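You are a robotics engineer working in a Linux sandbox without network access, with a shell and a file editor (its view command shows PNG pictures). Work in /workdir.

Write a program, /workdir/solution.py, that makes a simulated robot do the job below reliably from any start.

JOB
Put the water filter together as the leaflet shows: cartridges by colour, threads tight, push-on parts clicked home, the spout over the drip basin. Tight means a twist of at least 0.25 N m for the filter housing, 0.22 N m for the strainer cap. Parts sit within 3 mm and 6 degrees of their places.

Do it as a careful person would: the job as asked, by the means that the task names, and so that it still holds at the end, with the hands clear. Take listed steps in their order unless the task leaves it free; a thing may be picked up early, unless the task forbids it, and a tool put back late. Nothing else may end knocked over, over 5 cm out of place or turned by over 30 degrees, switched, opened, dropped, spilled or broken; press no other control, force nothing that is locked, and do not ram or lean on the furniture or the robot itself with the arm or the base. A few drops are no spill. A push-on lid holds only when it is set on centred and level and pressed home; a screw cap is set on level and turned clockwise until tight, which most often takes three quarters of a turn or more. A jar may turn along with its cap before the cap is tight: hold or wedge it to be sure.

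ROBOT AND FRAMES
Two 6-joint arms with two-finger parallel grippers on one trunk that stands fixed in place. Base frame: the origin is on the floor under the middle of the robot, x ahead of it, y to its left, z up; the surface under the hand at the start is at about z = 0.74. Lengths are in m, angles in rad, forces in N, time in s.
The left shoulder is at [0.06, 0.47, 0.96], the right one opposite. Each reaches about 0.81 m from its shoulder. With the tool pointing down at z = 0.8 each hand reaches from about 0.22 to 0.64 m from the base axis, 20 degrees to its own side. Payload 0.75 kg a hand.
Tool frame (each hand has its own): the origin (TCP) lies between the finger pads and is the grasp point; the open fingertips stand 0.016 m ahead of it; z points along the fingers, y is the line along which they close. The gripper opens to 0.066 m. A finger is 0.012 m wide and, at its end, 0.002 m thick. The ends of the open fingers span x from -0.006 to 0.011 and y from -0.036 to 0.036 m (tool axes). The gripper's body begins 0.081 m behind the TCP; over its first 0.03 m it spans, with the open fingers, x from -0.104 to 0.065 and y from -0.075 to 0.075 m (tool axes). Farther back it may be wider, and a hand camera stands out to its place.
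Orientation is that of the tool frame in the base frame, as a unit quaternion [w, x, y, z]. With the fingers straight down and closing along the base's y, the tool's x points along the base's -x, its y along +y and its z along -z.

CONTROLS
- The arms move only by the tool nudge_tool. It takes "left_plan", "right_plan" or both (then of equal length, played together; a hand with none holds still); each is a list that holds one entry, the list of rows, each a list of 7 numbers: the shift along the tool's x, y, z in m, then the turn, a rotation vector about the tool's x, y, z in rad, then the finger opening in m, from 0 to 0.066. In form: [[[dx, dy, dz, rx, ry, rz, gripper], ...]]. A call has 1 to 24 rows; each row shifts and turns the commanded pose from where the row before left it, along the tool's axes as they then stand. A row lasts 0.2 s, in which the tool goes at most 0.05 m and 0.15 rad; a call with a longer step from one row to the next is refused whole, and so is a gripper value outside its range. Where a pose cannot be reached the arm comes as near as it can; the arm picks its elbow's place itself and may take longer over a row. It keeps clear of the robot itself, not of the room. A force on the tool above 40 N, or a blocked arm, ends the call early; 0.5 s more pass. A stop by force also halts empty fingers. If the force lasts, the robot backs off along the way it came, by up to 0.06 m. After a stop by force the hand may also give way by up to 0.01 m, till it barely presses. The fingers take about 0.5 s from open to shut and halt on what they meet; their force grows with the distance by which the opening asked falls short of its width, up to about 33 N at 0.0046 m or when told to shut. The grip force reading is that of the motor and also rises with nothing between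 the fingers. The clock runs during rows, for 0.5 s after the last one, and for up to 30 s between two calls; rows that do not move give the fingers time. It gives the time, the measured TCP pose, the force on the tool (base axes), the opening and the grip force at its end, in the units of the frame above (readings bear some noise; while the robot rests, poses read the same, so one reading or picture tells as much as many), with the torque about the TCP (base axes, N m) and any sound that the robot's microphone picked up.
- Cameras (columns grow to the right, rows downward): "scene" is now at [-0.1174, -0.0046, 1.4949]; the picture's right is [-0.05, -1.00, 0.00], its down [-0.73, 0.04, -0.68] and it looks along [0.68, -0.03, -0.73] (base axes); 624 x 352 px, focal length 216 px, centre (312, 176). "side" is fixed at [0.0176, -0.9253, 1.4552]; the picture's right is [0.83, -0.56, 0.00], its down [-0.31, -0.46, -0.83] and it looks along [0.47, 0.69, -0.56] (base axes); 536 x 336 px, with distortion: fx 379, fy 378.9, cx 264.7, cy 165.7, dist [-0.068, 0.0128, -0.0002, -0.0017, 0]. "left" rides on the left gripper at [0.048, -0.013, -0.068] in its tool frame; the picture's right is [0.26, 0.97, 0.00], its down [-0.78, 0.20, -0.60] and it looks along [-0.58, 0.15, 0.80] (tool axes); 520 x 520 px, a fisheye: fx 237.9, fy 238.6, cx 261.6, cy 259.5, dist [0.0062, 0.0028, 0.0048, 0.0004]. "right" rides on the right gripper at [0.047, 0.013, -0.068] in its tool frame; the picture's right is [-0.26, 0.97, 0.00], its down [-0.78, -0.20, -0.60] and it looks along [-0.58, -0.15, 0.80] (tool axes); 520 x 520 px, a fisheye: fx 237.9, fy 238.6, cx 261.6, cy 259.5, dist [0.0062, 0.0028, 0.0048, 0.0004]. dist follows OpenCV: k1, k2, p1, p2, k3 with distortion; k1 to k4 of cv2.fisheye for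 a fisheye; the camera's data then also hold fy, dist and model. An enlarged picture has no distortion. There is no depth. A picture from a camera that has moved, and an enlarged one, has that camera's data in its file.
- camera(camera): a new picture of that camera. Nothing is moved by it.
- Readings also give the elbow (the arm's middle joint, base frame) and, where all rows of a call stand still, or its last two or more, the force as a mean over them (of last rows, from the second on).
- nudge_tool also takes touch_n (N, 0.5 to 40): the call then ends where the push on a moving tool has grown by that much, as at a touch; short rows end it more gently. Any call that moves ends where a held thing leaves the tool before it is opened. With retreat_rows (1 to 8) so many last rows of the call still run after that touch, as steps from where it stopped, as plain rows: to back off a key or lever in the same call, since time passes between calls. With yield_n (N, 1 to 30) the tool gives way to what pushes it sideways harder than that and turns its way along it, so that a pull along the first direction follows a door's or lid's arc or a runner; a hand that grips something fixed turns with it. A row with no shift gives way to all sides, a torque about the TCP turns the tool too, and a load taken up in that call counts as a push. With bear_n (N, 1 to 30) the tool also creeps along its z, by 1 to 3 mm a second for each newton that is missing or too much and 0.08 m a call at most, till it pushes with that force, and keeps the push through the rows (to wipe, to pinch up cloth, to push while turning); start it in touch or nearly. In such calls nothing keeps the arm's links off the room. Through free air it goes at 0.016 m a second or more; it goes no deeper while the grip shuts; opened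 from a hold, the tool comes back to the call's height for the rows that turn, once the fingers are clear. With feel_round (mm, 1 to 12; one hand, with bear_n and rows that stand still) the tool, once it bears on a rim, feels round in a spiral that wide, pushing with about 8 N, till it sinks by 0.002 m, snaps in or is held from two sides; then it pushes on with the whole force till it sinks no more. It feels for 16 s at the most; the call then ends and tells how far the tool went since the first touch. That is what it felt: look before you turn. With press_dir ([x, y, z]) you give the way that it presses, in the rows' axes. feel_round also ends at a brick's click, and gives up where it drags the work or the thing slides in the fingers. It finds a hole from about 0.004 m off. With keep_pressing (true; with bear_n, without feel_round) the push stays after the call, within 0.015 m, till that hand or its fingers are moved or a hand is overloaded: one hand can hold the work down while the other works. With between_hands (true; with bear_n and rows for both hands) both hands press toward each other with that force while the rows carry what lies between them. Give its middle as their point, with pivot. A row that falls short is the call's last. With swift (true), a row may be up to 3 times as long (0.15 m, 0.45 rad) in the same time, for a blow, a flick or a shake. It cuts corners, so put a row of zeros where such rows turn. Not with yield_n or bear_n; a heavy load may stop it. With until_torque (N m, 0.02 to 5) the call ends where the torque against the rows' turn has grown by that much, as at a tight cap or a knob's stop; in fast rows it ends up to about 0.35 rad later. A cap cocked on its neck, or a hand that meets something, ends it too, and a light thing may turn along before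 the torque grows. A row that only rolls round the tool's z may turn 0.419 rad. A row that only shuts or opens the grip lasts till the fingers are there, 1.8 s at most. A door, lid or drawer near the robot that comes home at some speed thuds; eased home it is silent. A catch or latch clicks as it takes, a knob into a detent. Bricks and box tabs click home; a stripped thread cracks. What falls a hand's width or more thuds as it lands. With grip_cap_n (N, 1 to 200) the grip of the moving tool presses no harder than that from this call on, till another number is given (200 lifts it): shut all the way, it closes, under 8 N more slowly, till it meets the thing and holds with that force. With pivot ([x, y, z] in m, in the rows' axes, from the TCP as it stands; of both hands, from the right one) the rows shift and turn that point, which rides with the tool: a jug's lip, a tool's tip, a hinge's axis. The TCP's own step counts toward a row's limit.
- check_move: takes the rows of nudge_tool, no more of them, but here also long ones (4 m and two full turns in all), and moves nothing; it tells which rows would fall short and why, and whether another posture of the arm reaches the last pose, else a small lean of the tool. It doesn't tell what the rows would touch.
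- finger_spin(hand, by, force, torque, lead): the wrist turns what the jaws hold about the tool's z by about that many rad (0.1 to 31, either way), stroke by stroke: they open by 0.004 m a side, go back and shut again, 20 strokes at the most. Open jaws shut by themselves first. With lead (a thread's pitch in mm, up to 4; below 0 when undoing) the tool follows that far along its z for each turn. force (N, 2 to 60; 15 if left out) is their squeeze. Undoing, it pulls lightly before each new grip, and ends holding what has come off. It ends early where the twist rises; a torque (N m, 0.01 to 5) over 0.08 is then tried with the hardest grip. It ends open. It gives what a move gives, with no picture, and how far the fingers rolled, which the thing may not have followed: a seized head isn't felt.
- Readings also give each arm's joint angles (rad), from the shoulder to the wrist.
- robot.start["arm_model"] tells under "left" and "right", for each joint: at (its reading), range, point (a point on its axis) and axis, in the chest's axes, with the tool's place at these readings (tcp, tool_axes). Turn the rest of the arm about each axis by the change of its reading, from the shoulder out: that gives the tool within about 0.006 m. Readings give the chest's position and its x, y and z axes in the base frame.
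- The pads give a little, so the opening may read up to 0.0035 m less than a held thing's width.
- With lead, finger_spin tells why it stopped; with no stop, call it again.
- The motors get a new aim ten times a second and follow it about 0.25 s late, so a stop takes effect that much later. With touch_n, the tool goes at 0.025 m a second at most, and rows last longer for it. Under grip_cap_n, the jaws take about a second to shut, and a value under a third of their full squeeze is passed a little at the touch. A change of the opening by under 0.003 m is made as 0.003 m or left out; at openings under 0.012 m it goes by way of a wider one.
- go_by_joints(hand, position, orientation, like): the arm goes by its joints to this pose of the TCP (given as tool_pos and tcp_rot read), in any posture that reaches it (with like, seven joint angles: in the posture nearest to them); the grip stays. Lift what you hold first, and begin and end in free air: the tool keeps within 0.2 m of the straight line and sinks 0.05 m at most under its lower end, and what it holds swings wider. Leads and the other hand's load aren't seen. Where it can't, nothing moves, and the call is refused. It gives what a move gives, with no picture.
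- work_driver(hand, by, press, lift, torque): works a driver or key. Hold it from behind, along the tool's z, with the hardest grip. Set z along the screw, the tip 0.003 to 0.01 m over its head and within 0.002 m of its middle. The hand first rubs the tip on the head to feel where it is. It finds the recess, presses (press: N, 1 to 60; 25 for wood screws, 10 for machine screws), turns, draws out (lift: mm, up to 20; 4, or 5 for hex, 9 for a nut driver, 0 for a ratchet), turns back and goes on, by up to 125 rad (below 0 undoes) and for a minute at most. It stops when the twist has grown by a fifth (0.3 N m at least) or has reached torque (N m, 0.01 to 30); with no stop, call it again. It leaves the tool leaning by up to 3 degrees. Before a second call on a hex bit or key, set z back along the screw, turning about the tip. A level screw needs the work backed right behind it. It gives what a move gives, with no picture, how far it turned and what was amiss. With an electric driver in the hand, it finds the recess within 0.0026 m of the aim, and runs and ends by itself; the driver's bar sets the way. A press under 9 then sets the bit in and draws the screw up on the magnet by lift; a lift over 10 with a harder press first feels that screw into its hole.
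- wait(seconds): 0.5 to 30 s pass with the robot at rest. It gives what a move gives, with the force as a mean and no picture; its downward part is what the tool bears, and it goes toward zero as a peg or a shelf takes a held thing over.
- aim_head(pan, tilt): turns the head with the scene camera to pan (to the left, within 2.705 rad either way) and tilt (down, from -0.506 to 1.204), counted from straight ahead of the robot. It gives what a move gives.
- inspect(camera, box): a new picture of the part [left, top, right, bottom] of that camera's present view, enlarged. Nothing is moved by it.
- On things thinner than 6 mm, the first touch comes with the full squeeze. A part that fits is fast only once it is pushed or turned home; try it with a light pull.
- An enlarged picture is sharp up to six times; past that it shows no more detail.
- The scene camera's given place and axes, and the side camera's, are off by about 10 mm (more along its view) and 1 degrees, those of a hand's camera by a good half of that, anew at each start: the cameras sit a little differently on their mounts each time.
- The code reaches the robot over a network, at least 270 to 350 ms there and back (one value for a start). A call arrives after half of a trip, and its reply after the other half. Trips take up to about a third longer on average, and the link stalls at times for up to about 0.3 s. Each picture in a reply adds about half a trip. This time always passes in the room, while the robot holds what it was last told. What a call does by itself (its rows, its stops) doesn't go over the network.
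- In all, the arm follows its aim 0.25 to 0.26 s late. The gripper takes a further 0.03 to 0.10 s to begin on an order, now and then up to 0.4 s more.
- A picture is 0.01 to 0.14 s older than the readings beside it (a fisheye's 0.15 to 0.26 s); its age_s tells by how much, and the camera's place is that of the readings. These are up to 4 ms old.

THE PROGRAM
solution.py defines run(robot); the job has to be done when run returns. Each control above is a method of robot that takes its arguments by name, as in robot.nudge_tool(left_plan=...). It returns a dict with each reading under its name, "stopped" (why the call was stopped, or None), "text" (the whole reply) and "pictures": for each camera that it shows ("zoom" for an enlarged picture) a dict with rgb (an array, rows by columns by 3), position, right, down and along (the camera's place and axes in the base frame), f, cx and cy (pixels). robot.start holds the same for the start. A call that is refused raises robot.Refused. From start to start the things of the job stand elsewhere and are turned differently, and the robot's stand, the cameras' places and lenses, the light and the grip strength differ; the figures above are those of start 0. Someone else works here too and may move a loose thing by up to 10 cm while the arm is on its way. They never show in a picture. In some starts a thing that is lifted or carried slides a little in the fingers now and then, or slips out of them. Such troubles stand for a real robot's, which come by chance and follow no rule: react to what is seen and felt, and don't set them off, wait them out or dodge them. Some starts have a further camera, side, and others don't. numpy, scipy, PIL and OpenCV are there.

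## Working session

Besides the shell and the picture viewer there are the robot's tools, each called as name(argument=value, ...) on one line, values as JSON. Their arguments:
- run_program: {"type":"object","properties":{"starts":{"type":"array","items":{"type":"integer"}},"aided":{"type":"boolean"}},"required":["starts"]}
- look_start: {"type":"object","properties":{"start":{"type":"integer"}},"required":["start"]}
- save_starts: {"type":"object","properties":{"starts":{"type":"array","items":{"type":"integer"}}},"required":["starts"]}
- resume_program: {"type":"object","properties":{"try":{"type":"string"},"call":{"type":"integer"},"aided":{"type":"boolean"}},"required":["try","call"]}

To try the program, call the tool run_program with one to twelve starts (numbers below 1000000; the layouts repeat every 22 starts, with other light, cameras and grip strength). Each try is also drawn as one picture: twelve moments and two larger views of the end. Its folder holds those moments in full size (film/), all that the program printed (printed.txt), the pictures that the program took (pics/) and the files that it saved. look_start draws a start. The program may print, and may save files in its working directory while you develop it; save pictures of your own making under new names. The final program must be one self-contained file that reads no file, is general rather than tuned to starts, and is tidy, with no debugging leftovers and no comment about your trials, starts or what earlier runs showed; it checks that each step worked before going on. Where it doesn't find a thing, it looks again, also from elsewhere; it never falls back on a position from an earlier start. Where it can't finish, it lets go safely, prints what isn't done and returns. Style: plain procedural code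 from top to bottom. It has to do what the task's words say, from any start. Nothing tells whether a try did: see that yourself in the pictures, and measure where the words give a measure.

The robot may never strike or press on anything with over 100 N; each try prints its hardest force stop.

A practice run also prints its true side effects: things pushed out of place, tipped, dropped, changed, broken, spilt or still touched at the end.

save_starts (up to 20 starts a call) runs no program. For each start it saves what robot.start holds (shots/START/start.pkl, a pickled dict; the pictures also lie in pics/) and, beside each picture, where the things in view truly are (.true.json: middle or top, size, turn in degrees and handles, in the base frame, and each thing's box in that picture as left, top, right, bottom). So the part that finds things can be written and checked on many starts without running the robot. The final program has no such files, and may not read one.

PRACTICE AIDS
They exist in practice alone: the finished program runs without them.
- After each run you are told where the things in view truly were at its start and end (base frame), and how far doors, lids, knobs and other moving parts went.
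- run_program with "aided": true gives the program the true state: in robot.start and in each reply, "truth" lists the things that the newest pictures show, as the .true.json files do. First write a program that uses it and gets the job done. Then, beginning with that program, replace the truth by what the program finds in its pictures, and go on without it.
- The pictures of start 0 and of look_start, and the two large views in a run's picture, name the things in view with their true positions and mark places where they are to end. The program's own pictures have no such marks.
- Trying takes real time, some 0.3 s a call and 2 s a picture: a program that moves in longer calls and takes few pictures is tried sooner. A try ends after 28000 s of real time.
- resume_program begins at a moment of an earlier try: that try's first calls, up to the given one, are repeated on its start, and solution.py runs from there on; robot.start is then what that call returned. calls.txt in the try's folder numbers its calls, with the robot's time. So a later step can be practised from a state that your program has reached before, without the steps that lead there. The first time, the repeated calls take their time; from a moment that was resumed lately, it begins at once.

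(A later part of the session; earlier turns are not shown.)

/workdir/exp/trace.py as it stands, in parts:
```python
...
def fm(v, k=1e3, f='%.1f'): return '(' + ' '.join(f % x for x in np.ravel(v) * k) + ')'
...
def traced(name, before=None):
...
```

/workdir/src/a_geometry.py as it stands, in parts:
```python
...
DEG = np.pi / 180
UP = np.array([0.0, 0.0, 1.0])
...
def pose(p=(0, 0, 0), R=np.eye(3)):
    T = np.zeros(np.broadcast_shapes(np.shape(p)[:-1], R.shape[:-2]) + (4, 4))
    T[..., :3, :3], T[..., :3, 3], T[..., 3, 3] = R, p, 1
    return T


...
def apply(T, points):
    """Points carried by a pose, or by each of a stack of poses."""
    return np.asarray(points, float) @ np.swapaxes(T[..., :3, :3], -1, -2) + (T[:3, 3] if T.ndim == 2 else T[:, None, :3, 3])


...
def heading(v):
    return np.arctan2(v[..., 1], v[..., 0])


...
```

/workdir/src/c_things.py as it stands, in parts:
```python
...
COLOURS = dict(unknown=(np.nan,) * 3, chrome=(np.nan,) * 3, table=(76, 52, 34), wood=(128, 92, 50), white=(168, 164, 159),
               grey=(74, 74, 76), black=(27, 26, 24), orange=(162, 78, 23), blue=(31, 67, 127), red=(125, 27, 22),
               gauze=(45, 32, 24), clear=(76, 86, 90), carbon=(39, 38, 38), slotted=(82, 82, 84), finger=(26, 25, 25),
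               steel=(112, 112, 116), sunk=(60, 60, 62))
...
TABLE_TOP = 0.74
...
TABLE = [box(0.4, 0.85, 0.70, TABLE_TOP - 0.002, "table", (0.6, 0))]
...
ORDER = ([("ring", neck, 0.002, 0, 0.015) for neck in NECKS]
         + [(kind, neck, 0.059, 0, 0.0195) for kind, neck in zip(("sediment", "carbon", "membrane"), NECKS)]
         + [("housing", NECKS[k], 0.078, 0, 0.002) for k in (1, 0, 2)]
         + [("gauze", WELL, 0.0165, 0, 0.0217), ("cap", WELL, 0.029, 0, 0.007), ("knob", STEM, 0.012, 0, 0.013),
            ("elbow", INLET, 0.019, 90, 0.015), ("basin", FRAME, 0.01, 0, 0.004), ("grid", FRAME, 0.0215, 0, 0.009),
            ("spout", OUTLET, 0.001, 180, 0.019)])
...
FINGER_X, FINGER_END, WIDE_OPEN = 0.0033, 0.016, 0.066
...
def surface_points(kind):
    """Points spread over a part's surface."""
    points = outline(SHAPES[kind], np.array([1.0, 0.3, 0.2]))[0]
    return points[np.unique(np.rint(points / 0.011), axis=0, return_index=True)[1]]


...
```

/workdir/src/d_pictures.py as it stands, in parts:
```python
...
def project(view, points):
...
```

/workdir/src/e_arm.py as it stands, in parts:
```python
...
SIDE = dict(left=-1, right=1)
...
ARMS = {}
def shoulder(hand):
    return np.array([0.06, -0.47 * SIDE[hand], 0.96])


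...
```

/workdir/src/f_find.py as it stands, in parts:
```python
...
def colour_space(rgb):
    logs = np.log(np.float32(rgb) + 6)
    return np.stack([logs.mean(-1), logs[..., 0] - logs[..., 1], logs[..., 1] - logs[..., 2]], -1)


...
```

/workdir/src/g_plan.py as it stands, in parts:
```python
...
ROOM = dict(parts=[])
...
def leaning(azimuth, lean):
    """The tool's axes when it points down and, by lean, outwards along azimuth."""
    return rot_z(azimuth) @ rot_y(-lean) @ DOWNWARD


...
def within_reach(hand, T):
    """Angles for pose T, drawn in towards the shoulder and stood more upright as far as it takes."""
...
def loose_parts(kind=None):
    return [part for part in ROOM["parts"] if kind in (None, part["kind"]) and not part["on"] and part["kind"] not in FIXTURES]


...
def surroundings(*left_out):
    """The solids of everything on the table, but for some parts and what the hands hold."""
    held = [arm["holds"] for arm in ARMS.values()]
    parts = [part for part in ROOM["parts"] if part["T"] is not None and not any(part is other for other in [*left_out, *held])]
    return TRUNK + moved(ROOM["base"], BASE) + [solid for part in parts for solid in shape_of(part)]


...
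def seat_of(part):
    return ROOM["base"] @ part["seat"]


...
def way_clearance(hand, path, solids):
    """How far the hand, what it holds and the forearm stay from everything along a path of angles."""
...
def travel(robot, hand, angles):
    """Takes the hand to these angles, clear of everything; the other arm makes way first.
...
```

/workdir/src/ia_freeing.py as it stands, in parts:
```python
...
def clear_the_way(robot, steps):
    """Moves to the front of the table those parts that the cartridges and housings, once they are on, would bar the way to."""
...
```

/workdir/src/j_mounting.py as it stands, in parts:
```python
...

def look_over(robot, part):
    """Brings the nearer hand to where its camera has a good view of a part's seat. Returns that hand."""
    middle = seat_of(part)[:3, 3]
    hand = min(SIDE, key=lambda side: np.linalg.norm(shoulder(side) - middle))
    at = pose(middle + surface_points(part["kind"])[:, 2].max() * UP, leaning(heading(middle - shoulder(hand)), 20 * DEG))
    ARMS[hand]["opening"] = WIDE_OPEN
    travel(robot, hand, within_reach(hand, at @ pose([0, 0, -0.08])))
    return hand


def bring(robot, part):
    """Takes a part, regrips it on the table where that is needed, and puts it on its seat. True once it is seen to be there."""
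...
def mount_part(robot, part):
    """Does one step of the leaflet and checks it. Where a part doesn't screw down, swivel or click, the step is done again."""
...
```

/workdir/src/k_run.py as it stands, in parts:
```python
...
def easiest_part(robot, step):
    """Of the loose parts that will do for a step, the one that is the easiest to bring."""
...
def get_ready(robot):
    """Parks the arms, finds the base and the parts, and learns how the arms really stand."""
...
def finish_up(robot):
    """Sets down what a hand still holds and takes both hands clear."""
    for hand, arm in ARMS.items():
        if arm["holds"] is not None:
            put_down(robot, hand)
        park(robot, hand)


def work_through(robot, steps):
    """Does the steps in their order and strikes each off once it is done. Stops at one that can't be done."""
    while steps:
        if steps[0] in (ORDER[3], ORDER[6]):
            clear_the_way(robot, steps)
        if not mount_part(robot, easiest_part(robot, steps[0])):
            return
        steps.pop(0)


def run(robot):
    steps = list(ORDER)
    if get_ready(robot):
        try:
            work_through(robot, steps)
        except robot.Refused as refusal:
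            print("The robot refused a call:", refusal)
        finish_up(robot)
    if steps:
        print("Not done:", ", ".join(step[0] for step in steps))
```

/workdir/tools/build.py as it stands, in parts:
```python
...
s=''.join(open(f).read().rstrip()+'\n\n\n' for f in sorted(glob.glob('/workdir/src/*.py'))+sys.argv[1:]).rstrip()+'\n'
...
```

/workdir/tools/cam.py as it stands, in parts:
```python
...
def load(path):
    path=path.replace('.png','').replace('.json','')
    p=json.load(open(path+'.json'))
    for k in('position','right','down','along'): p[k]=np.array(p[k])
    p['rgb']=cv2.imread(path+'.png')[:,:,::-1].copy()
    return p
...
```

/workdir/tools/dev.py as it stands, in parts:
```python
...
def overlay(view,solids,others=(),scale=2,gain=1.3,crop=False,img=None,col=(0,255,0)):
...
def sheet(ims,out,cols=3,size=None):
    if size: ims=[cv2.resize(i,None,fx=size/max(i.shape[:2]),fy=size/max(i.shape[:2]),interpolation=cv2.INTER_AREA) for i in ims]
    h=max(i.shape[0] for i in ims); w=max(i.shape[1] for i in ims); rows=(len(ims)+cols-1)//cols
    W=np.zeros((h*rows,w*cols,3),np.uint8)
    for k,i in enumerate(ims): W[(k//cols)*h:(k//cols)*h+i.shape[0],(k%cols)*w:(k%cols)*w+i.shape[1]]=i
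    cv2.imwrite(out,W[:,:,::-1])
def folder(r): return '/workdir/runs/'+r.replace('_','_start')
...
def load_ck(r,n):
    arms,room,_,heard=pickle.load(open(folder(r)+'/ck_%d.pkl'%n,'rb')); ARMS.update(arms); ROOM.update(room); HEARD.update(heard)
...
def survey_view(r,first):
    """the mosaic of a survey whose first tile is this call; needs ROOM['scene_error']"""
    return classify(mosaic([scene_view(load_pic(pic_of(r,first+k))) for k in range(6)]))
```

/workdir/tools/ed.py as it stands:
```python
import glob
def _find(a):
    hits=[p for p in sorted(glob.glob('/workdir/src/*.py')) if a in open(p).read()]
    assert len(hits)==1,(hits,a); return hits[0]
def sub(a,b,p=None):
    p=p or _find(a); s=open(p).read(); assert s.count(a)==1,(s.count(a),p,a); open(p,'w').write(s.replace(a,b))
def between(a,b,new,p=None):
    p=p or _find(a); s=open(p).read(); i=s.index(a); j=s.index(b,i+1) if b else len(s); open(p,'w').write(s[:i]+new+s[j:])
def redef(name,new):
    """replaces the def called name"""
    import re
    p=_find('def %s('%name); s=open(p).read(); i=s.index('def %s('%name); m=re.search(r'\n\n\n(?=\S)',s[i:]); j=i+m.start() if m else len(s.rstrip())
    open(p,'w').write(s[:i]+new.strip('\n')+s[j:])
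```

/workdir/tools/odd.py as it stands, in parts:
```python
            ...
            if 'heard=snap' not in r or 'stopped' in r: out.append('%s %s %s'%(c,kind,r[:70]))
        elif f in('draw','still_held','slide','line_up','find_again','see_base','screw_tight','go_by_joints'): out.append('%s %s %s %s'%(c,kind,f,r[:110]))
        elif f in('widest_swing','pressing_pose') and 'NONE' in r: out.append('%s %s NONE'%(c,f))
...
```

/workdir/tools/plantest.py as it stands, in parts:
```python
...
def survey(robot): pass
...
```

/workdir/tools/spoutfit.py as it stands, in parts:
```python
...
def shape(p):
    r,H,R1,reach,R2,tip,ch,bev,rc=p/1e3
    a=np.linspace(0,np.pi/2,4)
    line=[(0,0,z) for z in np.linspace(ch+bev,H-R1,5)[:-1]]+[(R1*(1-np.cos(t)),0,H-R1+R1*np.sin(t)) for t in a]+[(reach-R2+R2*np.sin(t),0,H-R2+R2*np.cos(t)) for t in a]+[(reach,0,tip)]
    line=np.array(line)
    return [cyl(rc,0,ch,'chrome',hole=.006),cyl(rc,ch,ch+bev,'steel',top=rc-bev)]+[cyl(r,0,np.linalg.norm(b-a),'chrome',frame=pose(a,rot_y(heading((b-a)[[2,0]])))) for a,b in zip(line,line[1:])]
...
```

```bash
cd /workdir && cat src/h_survey.py
```

```text
# ---------------------------------------------------------------- getting to know the room and the arms

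BASE_MIDDLE = np.array([-0.035, -0.04, 0])


def scene_view(picture):
    view = make_view(picture)
    view["T"] = ROOM["scene_error"] @ view["T"]
    return view


def scene_closely(robot, point, focal=900):
    """An enlarged picture from the head's camera round a point."""
    lens = ROOM["scene_lens"]
    size = np.array(lens["usable"].shape[::-1])
    half = size * lens["f"][0] / focal / 2
    middle = np.clip(project(lens, point), half, size - half)
    return scene_view(robot.inspect(camera="scene", box=np.append(middle - half, middle + half).tolist())["pictures"]["zoom"])


def find_base(robot):
    """Finds the base and, since it stands level on the table, sets the head's camera right by it."""
    robot.aim_head(pan=0, tilt=0.87)
    ROOM["scene_error"] = np.eye(4)
    lens = ROOM["scene_lens"] = classify(balanced(scene_view(robot.camera(camera="scene")["pictures"]["scene"])))
    ways = [pose(PLATE_TOP * UP, rot_z(yaw * DEG)) for yaw in range(-20, 21, 5)]
    for _, T in search(lens, BASE, ways, grid_of(np.arange(0.33, 0.79, 0.008), np.arange(-0.31, 0.31, 0.008)))[:6]:
        view = scene_closely(robot, apply(T, BASE_MIDDLE), 1000)
        motion, share, _, _ = fit([view], moved(T, BASE), TABLE, apply(T, BASE_MIDDLE), free_motions(0.012, 0.025), 32, 4)
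        if share > 0.5:
            seen, eye = motion @ T, view["T"][:3, 3]
            ray = turn_onto(seen[:3, 2], UP) @ (seen[:3, 3] - eye)
            ROOM["base"] = pose(eye + ray * (PLATE_TOP - eye[2]) / ray[2], levelled(seen)[:3, :3])
            ROOM["home"], ROOM["scene_error"] = ROOM["base"], ROOM["base"] @ inv(seen)
            lens["T"] = ROOM["scene_error"] @ lens["T"]
            return True
    return False


def hide_dark(view):
    """Leaves the broad dark patches of a picture, which are the robot's own, out of use."""
    dark = cv2.morphologyEx(np.uint8(view["image"].max(2) < 55), cv2.MORPH_OPEN, np.ones((19, 19), np.uint8))
    return dict(view, usable=view["usable"] * (1 - cv2.dilate(dark, np.ones((13, 13), np.uint8))))


def learn_mount(hand, views):
    """Finds how the camera sits on the hand from where it shows the fingertips."""
    arm = ARMS[hand]
    merged = dict(views[0], T=arm["told_mount"], image=np.mean([view["image"] for view in views], 0))
    backdrop = [box(3, 3, 0.3, 0.4, "white")]
    guesses = [pose(0.005 * merged["T"][:3, :3] @ shift) for shift in itertools.product((-2, -1, 0, 1, 2), (-2, -1, 0, 1, 2), (-1, 1))]
    fits = [(fit([merged], moved(T, fingertips(arm["gap"])), backdrop, np.zeros(3), 0.006 * np.eye(6)[:3], 20), T) for T in guesses]
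    (motion, share, _, _), T = max(fits, key=lambda result: result[0][1])
    arm["mount"] = inv(motion @ T) @ arm["told_mount"]
    return share


def sight_base(hand, view, doubt):
    """Finds the base in a picture from a hand and keeps the camera's place by it, to learn the arm's faults from."""
    arm = ARMS[hand]
    camera = true_pose(hand, view["angles"]) @ mount(hand)
    view = dict(view, T=camera)
    others = TABLE + moved(true_pose(hand, view["angles"]), fingers(arm["gap"]))
    freedom = free_motions(0.002 + 0.2 * doubt, doubt)
    ticks = [0] if doubt < 0.03 else [-0.06, 0, 0.06]
    guesses = [turned_about(camera[:3, 3], turn(camera[:3, :3] @ [a, b, 0])) for a in ticks for b in ticks]
    fits = [(fit([view], moved(T @ ROOM["base"], BASE), others, camera[:3, 3], freedom, 24, 4), T) for T in guesses]
    (motion, share, count, information), T = max(fits, key=lambda result: result[0][1] * result[0][2] ** 0.5)
    if share < 0.55 or count < 120:
        return False
    spread = freedom.T @ np.linalg.inv(information + 0.01 * np.eye(6)) @ freedom * 4 + free_motions(0.001, 0.0035) ** 2
    arm["sightings"].append((view["angles"], inv(motion @ T) @ camera, np.linalg.inv(np.linalg.cholesky(spread))))
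    learn_faults(hand)
    return True


def learn_arm(robot, hand):
    """Looks at the base from several postures, to learn how the hand and its camera really stand."""
    middle, views = apply(ROOM["base"], BASE_MIDDLE), []
    for swing, lean, roll in ((0, 5, 0), (-35, 20, 0), (-25, 42, 20), (0, 38, 0), (25, 42, -20), (35, 20, 0), (0, 15, 45), (0, 15, -45)):
        azimuth = heading(middle - shoulder(hand)) + swing * DEG
        place = middle + rot_z(azimuth) @ [-0.075 - 0.0008 * lean, 0, 0.18]
        angles = within_reach(hand, pose(place, leaning(azimuth, lean * DEG) @ rot_z(roll * DEG)))
        follow(robot, hand, joint_line(hand, ARMS[hand]["angles"], angles), rest=2)
        views.append(look(robot, hand))
    if learn_mount(hand, views) < 0.4:
        return False
    for _ in range(2):
        views = [view for view in views if not sight_base(hand, hide_dark(view), 0.05 if len(ARMS[hand]["sightings"]) < 2 else 0.015)]
    return len(ARMS[hand]["sightings"]) >= 4




# ---------------------------------------------------------------- finding the parts

PLAIN, CONVINCING = 0.75, 0.45
SEARCH_ORDER = [*FIXTURES, "ring", "spout", "sediment", "membrane", "housing", "carbon", "basin", "grid", "knob", "cap", "elbow", "gauze"]


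def mosaic(tiles):
    """One view made of enlarged pictures from one camera."""
    centre = np.max([tile["c"] for tile in tiles], 0)
    size = np.max([centre - tile["c"] + tile["usable"].shape[::-1] for tile in tiles], 0).astype(int)
    whole = dict(tiles[0], c=centre, image=np.zeros((size[1], size[0], 3), np.float32), usable=np.zeros(size[::-1], np.uint8))
    for tile in map(balanced, tiles):
        shift = np.column_stack([np.eye(2), centre - tile["c"]])
        inside = cv2.warpAffine(tile["usable"], shift, size, flags=cv2.INTER_NEAREST) > 0
        whole["image"][inside], whole["usable"][inside] = cv2.warpAffine(tile["image"], shift, size)[inside], 1
    return whole


def view_table(robot):
    """The whole table, enlarged, as the head's camera sees it with both arms out of the way."""
    for hand in ARMS:
        park(robot, hand)
    lens = ROOM["scene_lens"]
    size = np.array(lens["usable"].shape[::-1]) * lens["f"][0] / 950
    corners = project(lens, [(0.22, 0, TABLE_TOP), (0.56, -0.06, TABLE_TOP), (0.88, 0, TABLE_TOP + 0.1)])
    middle = np.array([corners[1, 0], corners[::2, 1].mean()])
    middles = [middle + 0.98 * size * [column, row] for column in (-1, 0, 1) for row in (-0.5, 0.5)]
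    return classify(mosaic([scene_view(robot.inspect(camera="scene", box=[*(m - size / 2), *(m + size / 2)])["pictures"]["zoom"])
                            for m in middles]))


def worth_a_look(part, places, within):
    """Which places lie within a distance of where a part last was, and have not twice turned out to be empty."""
    last = pose() if part["last"] is None else part["last"]
    distances = [np.linalg.norm(places[..., :2] - T[:2, 3], axis=-1) for T in (last, *part["missed"])]
    return (distances[0] < within) & (sum(distance < 0.015 for distance in distances[1:]) < 2)


def places_to_search(view, part, others, within):
    """The free places on the table, the base's plate or a stand at which a view shows something that may be the part."""
    step = dict(ring=0.0025, leaflet=0.01).get(part["kind"], 0.004)
    places = grid_of(np.arange(0.18, 0.9, step), np.arange(-0.74, 0.64, step))
    places = places[worth_a_look(part, places, within)]
    stands = [shape_of(stand)[0] for stand in map(stand_of, STAND) if stand is not None and part["kind"] not in FIXTURES]
    for slab in moved(ROOM["base"], BASE[:1]) + stands:
        top = slab["T"][2, 3] + slab["half"][2]
        places[distance_to([slab], places + (top - 0.001) * UP) < 0, 2] = top - TABLE_TOP
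    points = places + (TABLE_TOP + 0.012) * UP
    shown = in_view(view, points) if len(points) else []
    if part["kind"] == "ring" or not any(shown):
        return places[shown]
    busy = cv2.dilate(np.uint8(view["fits"][..., CLASSES.index("table")] < 0.3), np.ones((9, 9), np.uint8))
    shown &= sample(busy, project(view, points)[:, None], cv2.INTER_NEAREST)[:, 0] > 0
    return places[shown][distance_to(others, points[shown]) > 0.005]


def likely_poses(part, within):
    """Where to look for a part first: where it last was, on its stand and, if it was lost near its seat, on that."""
    kind, last, stand = part["kind"], part["last"], stand_of(part["kind"])
    likely = [] if stand is None else [stand["T"] @ T for T in ON_STAND[kind]]
    if last is not None:
        likely.append(last)
        if "seat" in part and np.linalg.norm((seat_of(part) - last)[:2, 3]) < 0.06:
            likely += [pose(seat_of(part)[:3, 3] + share * part["sink"] * UP, levelled(last)[:3, :3]) for share in (0, 0.5, 1)]
    taken = [other["T"][:3, 3] for other in ROOM["parts"] if other["kind"] == kind and other["T"] is not None and other is not part]
    return [T for T in likely if worth_a_look(part, T[:3, 3], within) and not any(np.linalg.norm(T[:3, 3] - p) < 0.03 for p in taken)]


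def find_part(view, part, others, within=2.0):
    """Looks for a part in a view: where it is likely to be, then all round. Returns how convincing that is, and the pose."""
    kind, last, tilt = part["kind"], part["last"], 0.01 if part["level"] else 0.1
    solids = SHAPES[kind]
    if kind == "board":
        rings = ON_STAND["ring"] if last is None else [inv(last) @ whereabouts(ring) for ring in ROOM["parts"] if rests_on(part, ring)]
        solids = solids + [solid for T in rings for solid in moved(T, SHAPES["ring"])]
    found = [(0.0, None)] + [verify(view, solids, T, others, tilt) for T in likely_poses(part, within)]
    near = np.arange(-0.024, 0.025, 0.003)
    if last is not None and not part["missed"] and max(score for score, _ in found) < PLAIN:
        found.append(spot(view, solids, [shifted(last, -last[:3, 3] * [1, 1, 0])], grid_of(last[0, 3] + near, last[1, 3] + near), others, tilt))
    for lying in (True, False) if kind in ("housing", "elbow") else (False, True):
        if max(score for score, _ in found) < (CONVINCING if kind == "spout" else PLAIN):
            found.append(spot(view, solids, ways_to_rest(kind, lying), places_to_search(view, part, others, within), others, tilt))
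    return max(found, key=lambda option: option[0])


def find_parts(view, parts, hidden=()):
    """Looks for these parts, the plainest first, and once more for those that the others may have been hiding."""
    for needed in (PLAIN, CONVINCING):
        for part in sorted(parts, key=lambda part: SEARCH_ORDER.index(part["kind"])):
            if part["T"] is None:
                score, T = find_part(view, part, TABLE + surroundings() + list(hidden))
                if score > (CONVINCING if part["kind"] in (*FIXTURES, "spout") else needed):
                    part.update(T=T, last=T)


def shift_base(T):
    """Notes that the base, with all that is on it, has slid to about T."""
    level = pose([*T[:2, 3], PLATE_TOP], rot_z(heading(T[:3, 0])))
    for part in ROOM["parts"]:
        if part["on"]:
            part["T"] = level @ inv(ROOM["base"]) @ part["T"]
    ROOM["base"] = level


def seek_base(view, others, within):
    """Looks for the base, with what is on it, round where it was. Returns its pose, None if the view doesn't show it."""
    load = [solid for part in ROOM["parts"] if part["on"] for solid in moved(inv(ROOM["base"]), shape_of(part))]
    ticks = np.arange(-within, within, 0.005)
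    ways = [pose(PLATE_TOP * UP, rot_z(yaw * DEG) @ ROOM["base"][:3, :3]) for yaw in range(-15, 16, 3)]
    score, T = spot(view, BASE + load, ways, grid_of(*ROOM["base"][:2, 3, None] + ticks), others)
    return T if score > CONVINCING else None


def survey(robot):
    """Looks over the table for all loose things. One that is hidden now is taken to be where it was."""
    view = view_table(robot)
    base = seek_base(view, TABLE, 0.13)
    if base is not None and np.linalg.norm((base - ROOM["base"])[:3, 3]) > 0.004:
        shift_base(base)
    loose = [part for part in ROOM["parts"] if not part["on"]]
    before = [part["T"] for part in loose]
    for part, T in zip(loose, before):
        if T is not None and verify(view, SHAPES[part["kind"]], T, TABLE + surroundings(part))[0] < CONVINCING:
            part.update(T=None, last=T, level=part["kind"] in FIXTURES)
    find_parts(view, loose)
    for part, T in zip(loose, before):
        if part["T"] is None and T is not None:
            part.update(T=T, level=True)


def find_again(robot, part):
    """Looks for a part that is not where it was: with the head's camera, then with the hands' from over the table."""
    survey(robot)
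    spots = [(x, y) for x in (0.42, 0.62) for y in (-0.45, -0.15, 0.15, 0.42)] + [(0.76, y) for y in (-0.4, -0.1, 0.15, 0.4)]
    last = ROOM["base"] if part["last"] is None else part["last"]
    for x, y in sorted(spots, key=lambda at: np.linalg.norm(last[:2, 3] - at)):
        if part["T"] is not None:
            break
        hand = "left" if y > 0 else "right"
        azimuth = heading([x, y, 0] - shoulder(hand))
        ARMS[hand]["opening"] = WIDE_OPEN
        travel(robot, hand, within_reach(hand, pose([x, y, 1.02] - 0.13 * rot_z(azimuth)[:, 0], leaning(azimuth, 0))))
        view = classify(balanced(look(robot, hand)))
        find_parts(view, [part], moved(view["tool"], fingers(WIDE_OPEN)))
    return part["T"] is not None
```

```bash
cd /workdir && cat tools/findtest.py tools/picmap.py; cat > /tmp/t2.py <<'E'
exec(open('/workdir/tools/dev.py').read())
load_ck('027_145',51)
C=pickle.load(open(folder('027_145')+'/calls.pkl','rb'))
first=[c['n'] for c in C if c['name']=='inspect' and c['kw']['camera']=='scene'][1]; print(first)
v=survey_view('027_145',first)
im=overlay(v,surroundings()[1:],TABLE,scale=1)
print(im.shape)
cv2.imwrite('view/a.png',cv2.resize(im,None,fx=1500/im.shape[1],fy=1500/im.shape[1],interpolation=cv2.INTER_AREA)[:,:,::-1])
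print([(p['kind'],np.round(p['T'][:3,3]*1e3),round(heading(p['T'][:3,0])/DEG)) for p in ROOM['parts'] if p['kind'] in ('leaflet','elbow','block')])
E
python3 /tmp/t2.py
```

```text
exec(open('/workdir/tools/dev.py').read()); exec(open('/workdir/tools/truthparts.py').read())
sys.path.insert(0,'tools'); from truthtab import things
import time
_fit=fit; _cm=colour_match; _ver=verify; INFO={}
def fit(*a):
    r=_fit(*a); INFO['fit']=r[1:3]; return r
def colour_match(*a):
    r=INFO['cm']=_cm(*a); return r
def verify(*a):
    r=_ver(*a); INFO[r[0]]='%.2f(s%.2f n%d m%.2f t%.2f)'%(r[0],*INFO['fit'],*INFO['cm']); return r
_fp=find_part
def find_part(view,part,others):
    r=_fp(view,part,others); part.setdefault('scores',[]).append(round(float(r[0]),2)); part['info']=INFO.get(r[0]); return r
for a in sys.argv[1:]:
    s=int(a.split('_')[1]); K=pickle.load(open('runs/%s/keep.pkl'%a.replace('_','_start'),'rb')); t0=time.time()
    up=(PLATE_TOP-K['base'][2,3])*UP
    tiles=[dict(t,T=shifted(t['T'],up),image=np.float32(t['image'])) for t in K['tiles']]
    view=classify(mosaic(tiles) if len(tiles)>1 else tiles[0]); ROOM.update(base=shifted(K['base'],up),parts=[]); print('==',a,s%22,end='')
    view_table=lambda robot:view
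    ROOM['parts']=[dict(kind=kind,T=None,last=None,on=False,level=True,missed=[]) for kind in (*FIXTURES,*[j[0] for j in ORDER])]; b=ROOM['base']; survey(None)
    print('  %.0fs'%(time.time()-t0),'base moved',(ROOM['base']-b)[:2,3]); tr=truth_parts(things(s%22)); rows=[]; line=''
    for p in ROOM['parts']:
        if p['kind'] in FIXTURES: line+=' %s %s;'%(p['kind'],p['scores']); continue
        if p['T'] is None: rows.append((p,None)); continue
        X=min([q['T'] for q in tr if q['kind']==p['kind']],key=lambda X:np.linalg.norm((X-p['T'])[:3,3])); rows.append((p,X))
    off=np.median([(p['T']-X)[:3,3] for p,X in rows if X is not None],0)
    for p,X in rows:
        if X is None: line+=' %s%s MISSING;'%(p['kind'],p['info']); continue
        e=np.linalg.norm((p['T']-X)[:3,3]-off); an=angle_between(p['T'][:3,2],X[:3,2])/DEG
        if e>0.018 or an>10 or p['scores'][-1]<0.7: line+=' %s%s %dmm %ddeg%s;'%(p['kind'],p['info'],e*1e3,an,np.round(p['T'][:3,3],2) if e>0.03 else '')
    print(line,flush=True)
    im=overlay(view,[x for p in ROOM['parts'] if p['T'] is not None for x in shape_of(p)],TABLE,scale=1)
    cv2.imwrite('view/find_%d.png'%s,cv2.resize(im,None,fx=min(1,1600/im.shape[1]),fy=min(1,1600/im.shape[1]),interpolation=cv2.INTER_AREA)[:,:,::-1])
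import glob,functools,os
@functools.cache
def _picmap(r):
    d='/workdir/runs/'+r.replace('_','_start')
    calls=[int(l.split()[0]) for l in open(d+'/calls.txt') if l.split()[-1] in('camera','inspect')]
    files=sorted([f for f in glob.glob(d+'/pics/*.png') if not os.path.basename(f).startswith('000_')],key=lambda f:int(os.path.basename(f).split('_')[0]))
    return dict(zip(calls[::-1],files[::-1]))
def pic_of(r,n): return _picmap(r)[int(n)]
8
(696, 1847, 3)
[('leaflet', array([765., -90., 743.]), -2), ('block', array([ 660., -260.,  739.]), 85), ('elbow', array([ 746., -279.,  751.]), 0)]
```

View /workdir/view/a.png

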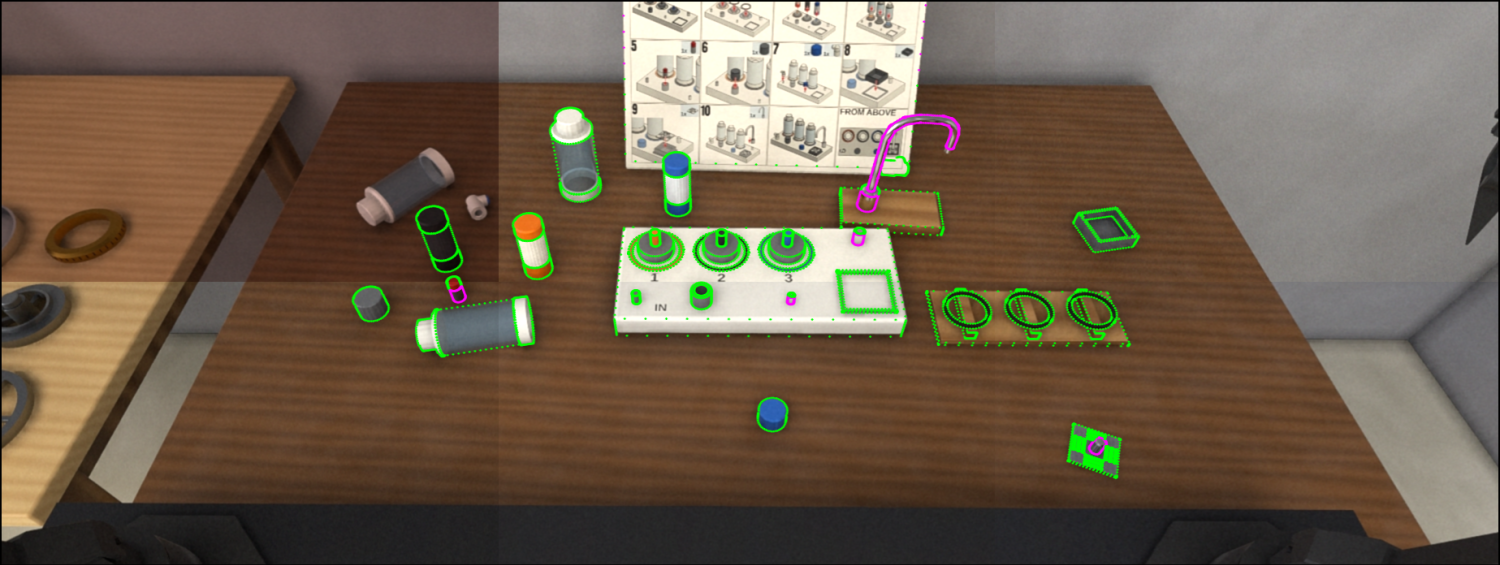

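```bash
cd /workdir && cat src/d_pictures.py; grep -n "balanced(" src/*.py | cut -c1-150
```

```text
# ---------------------------------------------------------------- pictures


def make_view(picture):
    """A picture with its camera: T is the camera's pose, with x to the right, y down and z along the view."""
    axes = np.stack([picture["right"], picture["down"], picture["along"]], 1)
    view = dict(T=pose(picture["position"], Rotation.from_matrix(axes).as_matrix()),
                f=np.array([picture["f"], picture.get("fy", picture["f"])]),
                c=np.array([picture["cx"], picture["cy"]]) - 0.5,
                fisheye=picture["dist"] if picture.get("model") == "fisheye" else None,
                image=cv2.GaussianBlur(np.float32(picture["rgb"]), (0, 0), 0.7))
    view["usable"] = np.zeros(view["image"].shape[:2], np.uint8)
    view["usable"][2:-2, 2:-2] = 1
    if view["fisheye"] is not None:
        rows, columns = np.indices(view["usable"].shape)
        view["usable"][np.hypot(columns - view["c"][0], rows - view["c"][1]) > 1.12 * view["f"][0]] = 0
    return view


def project(view, points):
    p = apply(inv(view["T"]), points)
    if view["fisheye"] is None:
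        return p[..., :2] / np.maximum(p[..., 2:], 1e-4) * view["f"] + view["c"]
    r = np.maximum(np.linalg.norm(p[..., :2], axis=-1, keepdims=True), 1e-9)
    theta = np.arctan2(r, p[..., 2:])
    bent = theta * np.polyval([*view["fisheye"][::-1], 1], np.minimum(theta, 1.3) ** 2)
    return p[..., :2] / r * bent * view["f"] + view["c"]


def sample(image, pixels, how=cv2.INTER_LINEAR):
    """The image at an (n, m, 2) array of pixels; zero outside of it."""
    pixels = np.float32(np.clip(pixels, -50, 5000))
    return np.concatenate([cv2.remap(image, part, None, how) for part in np.array_split(pixels, len(pixels) // 30000 + 1)])


def in_view(view, points):
    return sample(view["usable"], project(view, points)[:, None], cv2.INTER_NEAREST)[:, 0] > 0


def shade(solids, eye, rays):
    """The colour that rays are expected to meet (nan where unknown), with the distance and the solid."""
    depth, index, level = cast(solids, eye, rays)
    table = np.array([COLOURS["unknown" if s["colour"] in MIRRORS else s["colour"]] for s in solids] + [COLOURS["unknown"]], float)
    return table[index] * (0.75 + 0.25 * level[:, None]), depth, index


def visible_edges(view, solids, others):
    """The edges of solids that a view should show, each with the colour step expected across it (nan where it may be any)."""
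    eye = view["T"][:3, 3]
    points, tangents, lengths, owner = outline(solids, eye)
    keep = np.flatnonzero(in_view(view, points))
    rays, distance = unit(points[keep] - eye), np.linalg.norm(points[keep] - eye, axis=1)
    across = np.cross(rays, tangents[keep])
    weight = np.clip(np.linalg.norm(across, axis=1) * lengths[keep] / distance * view["f"][0] / 4, 0, 1.5)
    across = unit(across)
    sides = [shade(solids + others, eye, unit(rays + k * across / view["f"][0])) for k in (-0.8, 0.8)]
    own = [(index == owner[keep]) & (abs(depth - distance) < 0.003 + 0.4 * np.array([s["half"][0] for s in solids])[owner[keep]])
           for _, depth, index in sides]
    covered = np.minimum(sides[0][1], sides[1][1]) < distance - 0.012
    step = np.log(sides[1][0]) - np.log(sides[0][0])
    colours = np.array([s["colour"] for s in solids + others] + ["unknown"])[[sides[0][2], sides[1][2]]]
    faint = (colours == "white").all(0) & (np.linalg.norm(step, axis=1) < 0.2) & (distance < 0.2)
    step[faint] = np.nan
    good = (own[0] | own[1]) & ~covered & ~(np.linalg.norm(step, axis=1) < 0.2) & ~np.isin(colours, MIRRORS).all(0)
    keep, across = keep[good], across[good]
    pixels = project(view, points[keep])
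    tangent = unit(project(view, points[keep] + 1e-4 * tangents[keep]) - pixels)
    normal = tangent[:, ::-1] * [1, -1]
    normal *= np.sign(np.sum(normal * (project(view, points[keep] + 1e-4 * across) - pixels), 1))[:, None]
    return dict(id=keep, points=points[keep], pixels=pixels, normal=normal, step=step[good], weight=weight[good],
                count=weight[good] @ np.where(faint[good], 0.55, 1))


def edge_profiles(view, edges, reach):
    """How much the picture looks like each edge, at half-pixel steps along its normal."""
    offsets = np.arange(-2 * reach - 3, 2 * reach + 4) / 2
    pixels = edges["pixels"][:, None] + offsets[None, :, None] * edges["normal"][:, None]
    colours = sample(view["image"], pixels)
    usable = sample(view["usable"], pixels, cv2.INTER_NEAREST)
    slope = (colours[:, 4:] - colours[:, :-4]) / (colours.mean(1, keepdims=True) + 15)
    expected = np.nan_to_num(unit(edges["step"]))
    size = np.linalg.norm(slope, axis=2)
    along = np.maximum(np.einsum("nkc,nc->nk", slope, expected), 0)
    strength = np.where(np.isnan(edges["step"][:, :1]), 0.6 * size, along ** 3 / (size ** 2 + 1e-9))
    peak = np.zeros_like(strength)
    middle = strength[:, 1:-1]
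    peak[:, 1:-1] = (middle >= strength[:, 2:]) & (middle > strength[:, :-2])
    bend = np.minimum(strength[:, 2:] + strength[:, :-2] - 2 * middle, -1e-9)
    where = offsets[3:-3] + np.clip((strength[:, :-2] - strength[:, 2:]) / bend / 4, -0.25, 0.25)
    score = peak[:, 1:-1] * middle ** 2 / (middle ** 2 + 0.12 ** 2) * usable[:, 1:-5] * usable[:, 5:-1]
    best = np.argsort(-score, 1)[:, :5]
    return np.take_along_axis(where, best, 1), np.take_along_axis(score, best, 1)


def settle_edges(J, where, score, weight, u, prior_at, blurs):
    """Moves the parameters u till the edges lie on peaks of their profiles; returns u and the support."""
    for blur in blurs:
        pull = score * np.exp(-0.5 * ((where - (J @ u)[:, None]) / blur) ** 2)
        total = pull.sum(1) + 1e-9
        w = weight * total / (total + 0.25) / (2 * blur ** 2 + 2)
        u = np.linalg.solve(J.T @ (J * w[:, None]) + np.eye(len(u)), J.T @ (w * (pull * where).sum(1) / total) + prior_at)
    found = (score * np.exp(-0.5 * (where - (J @ u)[:, None]) ** 2)).max(1)
    return u, weight @ found - 0.5 * (u - prior_at) @ (u - prior_at), J.T @ (J * w[:, None])


def fit(views, solids, others, centre, freedom, reach=12, rounds=3):
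    """The small motion of solids about centre that lays their edges on those of the pictures.

    The rows of freedom are the motions allowed (shift, then turn), each one standard deviation long.
    Returns the motion, the share of the expected edges that was found, their number and the information gained.
    """
    freedom = np.asarray(freedom, float)
    total = np.zeros(len(freedom))
    draws = np.random.default_rng(0).normal(size=(24, len(freedom)))
    for stage in range(rounds):
        motion = twist(total @ freedom, centre)
        rows, count = [], 0.0
        for view in views:
            edges = visible_edges(view, moved(motion, solids), others)
            if len(edges["id"]) > 3:
                back = apply(inv(motion), edges["points"])
                J = np.stack([np.sum((project(view, apply(twist((total + 0.01 * e) @ freedom, centre), back))
                                      - edges["pixels"]) * edges["normal"], 1) / 0.01 for e in np.eye(len(freedom))], 1)
                rows.append((J, *edge_profiles(view, edges, max(4, reach // 2 ** stage)), edges["weight"]))
                count += edges["count"]
        if not rows:
            return np.eye(4), 0.0, 0.0, None
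        J, where, score, weight = [np.concatenate(column) for column in zip(*rows)]
        wide = max(4, reach // 2 ** stage) / 2
        starts = [(0 * total, np.geomspace(wide, 0.8, 12)), (0 * total, np.geomspace(1.5, 0.8, 6))]
        if stage == 0:
            scale = min(1.0, wide / (np.sqrt(np.mean(np.sum(J * J, 1))) + 1e-9))
            starts += [(scale * d, np.geomspace(max(wide / 3, 1), 0.8, 8)) for d in draws]
        u, support, information = max((settle_edges(J, where, score, weight, u, -total, blurs) for u, blurs in starts),
                                      key=lambda result: result[1])
        total = total + u
        share = (support + 0.5 * total @ total) / count
    return twist(total @ freedom, centre), share, count, information


def free_motions(shift, angle):
    return np.diag([shift] * 3 + [angle] * 3)


src/f_find.py:11:def balanced(view):
src/h_survey.py:25:    lens = ROOM["scene_lens"] = classify(balanced(scene_view(robot.camera(camera="scene")["pictures"]["scene"])))
src/h_survey.py:237:        view = classify(balanced(look(robot, hand)))
src/i_handling.py:32:    view = classify(balanced(look(robot, hand)))
src/i_handling.py:65:        guesses += [T for _, T in search(unexplained(classify(balanced(views[0])), others), solids, ways, places, np.inf)[:5]]
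src/i_handling.py:89:        start = seek_base(classify(balanced(views[0])), around, within) if within else ROOM["base"]
src/j_mounting.py:133:    shown = share > 0.33 and colour_match(classify(balanced(views[0])), moved(home, SHAPES[kind]), others)[1] > 0.08
```

```bash
cd /workdir && python3 - <<'E'
exec(open('tools/ed.py').read())
redef('balanced','''
def over_table(view, pixels):
    """Which of some pixels look towards the work table rather than at the room round it."""
    flat = (pixels - view["c"]) / view["f"]
    off_axis = np.linalg.norm(flat, axis=1) + 1e-9
    rays = np.column_stack([flat, off_axis / (off_axis if view["fisheye"] is None else np.tan(off_axis))]) @ view["T"][:3, :3].T
    places = view["T"][:2, 3] + rays[:, :2] * (TABLE_TOP - view["T"][2, 3]) / np.minimum(rays[:, 2:], -1e-3)
    return (abs(places - (0.57, -0.05)) < (0.38, 0.66)).all(1)


def balanced(view):
    """A view with its exposure and colour cast set right by the table, or by the white plate where no table shows."""
    shown = np.argwhere(view["usable"])[::7]
    near = over_table(view, shown[:, ::-1])
    pixels = view["image"][tuple(shown[near | (near.mean() < 0.05)].T)]
    tones = colour_space(pixels)
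    brown = pixels[(abs(tones[:, 1] - 0.33) < 0.2) & (abs(tones[:, 2] - 0.33) < 0.2)]
    if len(brown) > 0.08 * len(pixels):
        gain = COLOURS["table"] / np.median(brown, 0)
    else:
        gain = COLOURS["white"] / np.percentile(pixels, 80, 0)
    return dict(view, image=np.float32(view["image"] * gain))
''')
sub("""    return len(ARMS[hand]["sightings"]) >= 4




""","""    return len(ARMS[hand]["sightings"]) >= 4


""")
E
cat > /tmp/t2.py <<'E'
exec(open('/workdir/tools/dev.py').read())
ims=[]
for r in ('027_145','027_137','027_140','027_141','027_144','027_147','025_110','025_111','025_112','025_113'):
    load_ck(r,min(int(f.split('_')[-1][:-4]) for f in glob.glob(folder(r)+'/ck_*')))
    C=pickle.load(open(folder(r)+'/calls.pkl','rb'))
    first=[c['n'] for c in C if c['name']=='inspect' and c['kw']['camera']=='scene'][1]
    v=survey_view(r,first); im=np.uint8(np.clip(v['image']*1.3,0,255))
    P=project(v,np.array([(x,y,TABLE_TOP) for x,y in ((0.19,0.61),(0.95,0.61),(0.95,-0.71),(0.19,-0.71))]))
    cv2.polylines(im,[np.int32(P)],True,(0,255,0),2); ims.append(im)
sheet(ims,'view/a.png',2,760)
E
python3 /tmp/t2.py
```

```text
(no output)
```

View /workdir/view/a.png

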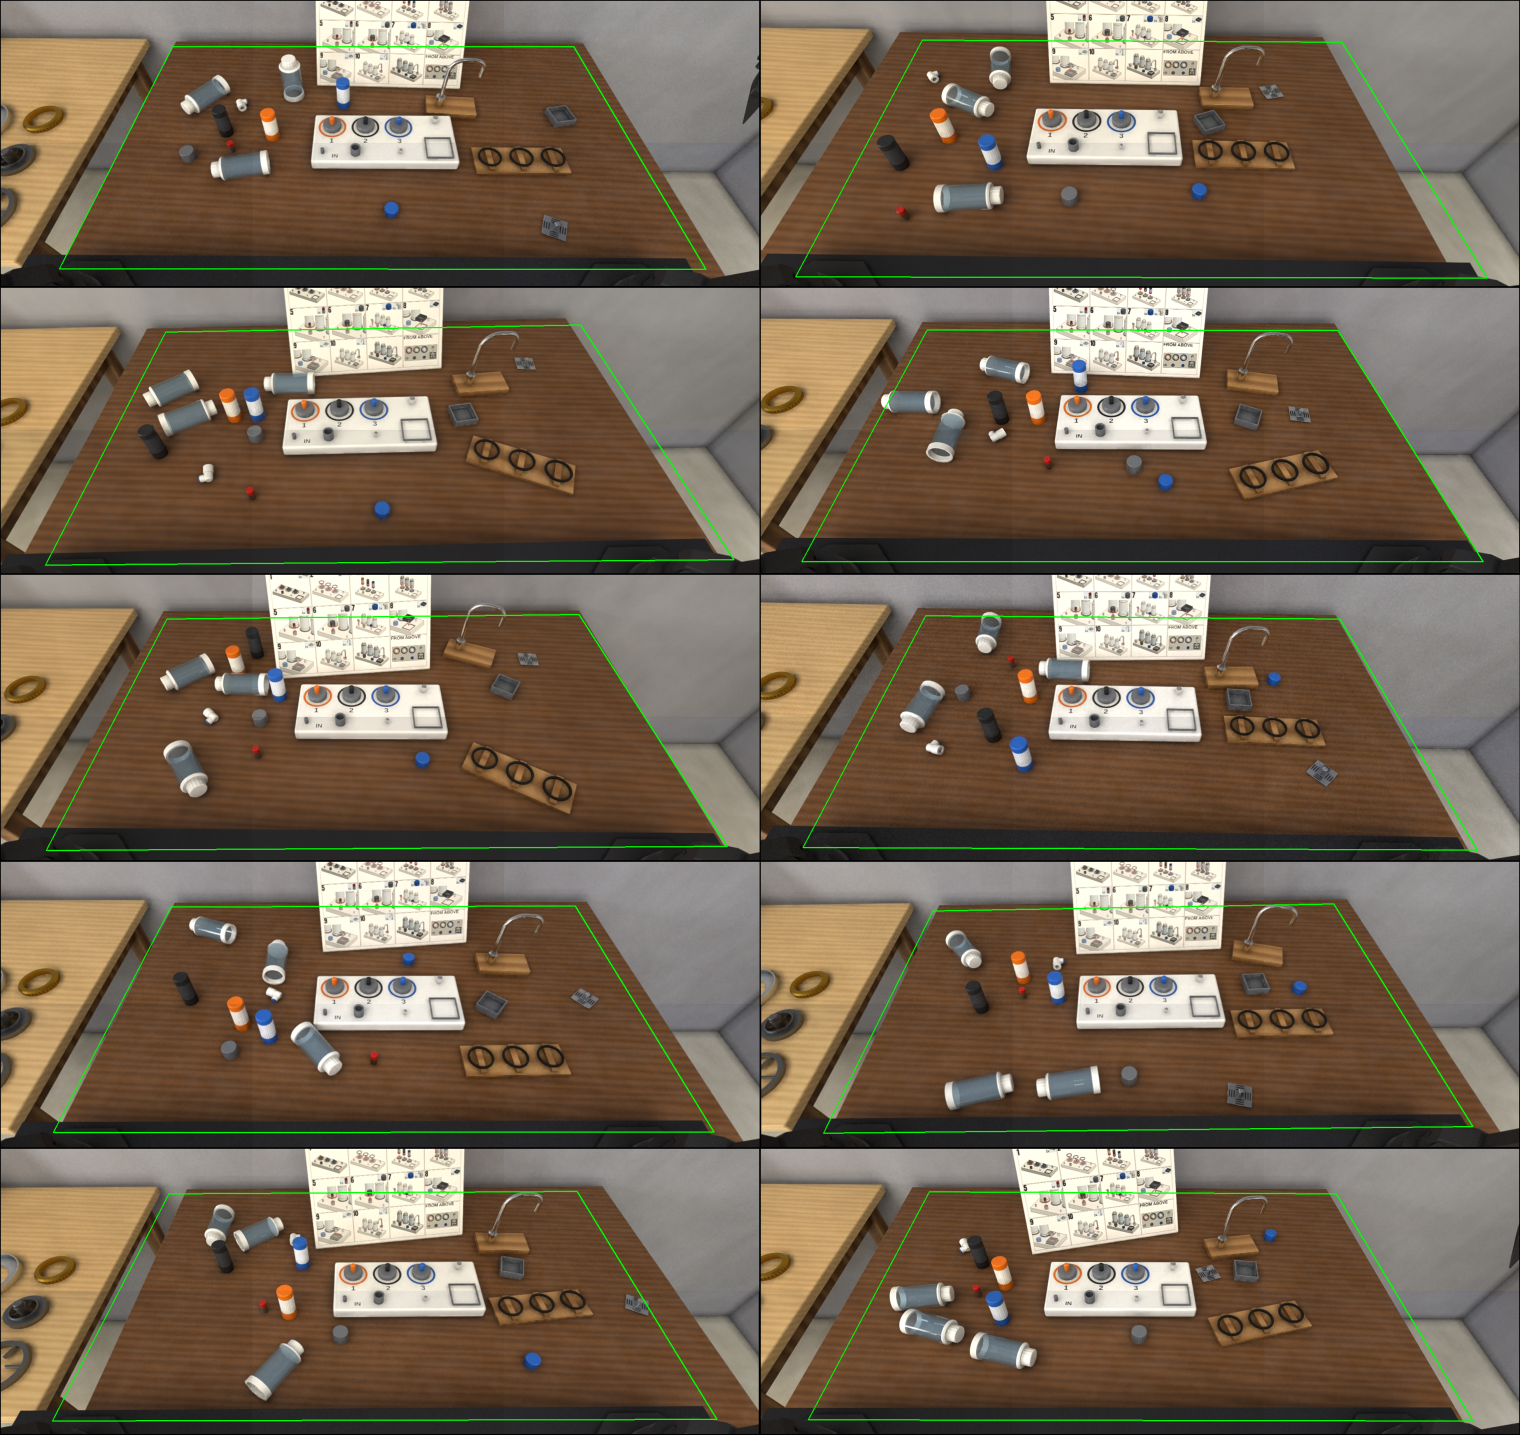

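```bash
cd /workdir && python3 - <<'E'
exec(open('tools/ed.py').read())
sub("np.arange(-0.74, 0.64, step))",'np.arange(-0.72, 0.66, step) + ROOM["home"][1, 3])')
redef('look_over','''
def look_over(robot, part):
    """Brings the nearer hand to where its camera has a good view of a part's seat, as near as there is room. Returns that hand."""
    top = apply(seat_of(part), surface_points(part["kind"])[:, 2].max() * UP)
    hand = min(SIDE, key=lambda side: np.linalg.norm(shoulder(side) - top))
    ARMS[hand]["opening"] = WIDE_OPEN
    postures = np.array([within_reach(hand, pose(top, leaning(heading(top - shoulder(hand)), lean * DEG)) @ pose([0, 0, -back]))
                         for back in (0.08, 0.12, 0.16) for lean in (20, 45)])
    travel(robot, hand, postures[np.minimum(way_clearance(hand, postures, surroundings()), 0.015).argmax()])
    return hand
''')
between('def work_through(',None,'''def work_through(robot, steps):
    """Does the steps in their order and strikes each off once it is done. Stops at one that can't be done."""
    while steps:
        if steps[0] in (ORDER[3], ORDER[6]):
            clear_the_way(robot, steps)
        if not mount_part(robot, easiest_part(robot, steps[0])):
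            return
        steps.pop(0)


def undone_steps(robot):
    """The basin and the grid only lie in their places, so they are looked for once more. Returns the steps to do again."""
    parts = [part for part in ROOM["parts"] if part["kind"] in ("basin", "grid")]
    for part in parts:
        part["on"] = False
    survey(robot)
    for part in parts:
        part["on"] = np.linalg.norm((part["T"] - seat_of(part))[:3, 3]) < 0.008
    return [step for step in ORDER if loose_parts(step[0])]


def run(robot):
    steps = list(ORDER)
    if get_ready(robot):
        try:
            work_through(robot, steps)
            if not steps:
                steps = undone_steps(robot)
                work_through(robot, steps)
        except robot.Refused as refusal:
            print("The robot refused a call:", refusal)
        finish_up(robot)
    if steps:
        print("Not done:", ", ".join(step[0] for step in steps))
''')
E
cat >> exp/trace.py <<'E'
@traced('undone_steps')
def _(r, robot): return '%s %s' % ([s[0] for s in r], ' '.join(fm((p['T'] - seat_of(p))[:3, 3]) for p in ROOM['parts'] if p['kind'] in ('basin', 'grid')))
E
sed -i "s/'screw_tight','go_by_joints')/'screw_tight','go_by_joints','undone_steps')/" tools/odd.py
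awk 'length>140{print FILENAME": "FNR": "length}' src/*.py; cat tools/build.py; cat src/a_geometry.py | head -40
```

```text
src/c_things.py: 39: 146
src/c_things.py: 126: 148
src/e_arm.py: 116: 143
src/e_arm.py: 274: 141
src/g_plan.py: 115: 144
src/h_survey.py: 171: 144
src/ia_freeing.py: 75: 146
import glob,sys
s=''.join(open(f).read().rstrip()+'\n\n\n' for f in sorted(glob.glob('/workdir/src/*.py'))+sys.argv[1:]).rstrip()+'\n'
compile(s,'solution','exec'); open('/workdir/solution.py','w').write(s); print(len(s.splitlines()),'lines')
import functools
import itertools

import cv2
import numpy as np
from scipy.ndimage import distance_transform_edt
from scipy.optimize import least_squares
from scipy.spatial.transform import Rotation

# ---------------------------------------------------------------- poses

DEG = np.pi / 180
UP = np.array([0.0, 0.0, 1.0])


def turn(vector):
    return cv2.Rodrigues(np.asarray(vector, float))[0]


def turn_vector(R):
    return Rotation.from_matrix(R).as_rotvec()


def rot(axis, angle):
    R = np.zeros(np.shape(angle) + (3, 3))
    i, j = (axis + 1) % 3, (axis + 2) % 3
    R[..., axis, axis] = 1
    R[..., i, i] = R[..., j, j] = np.cos(angle)
    R[..., j, i], R[..., i, j] = np.sin(angle), -np.sin(angle)
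    return R


def rot_x(angle):
    return rot(0, angle)


def rot_y(angle):
    return rot(1, angle)
```

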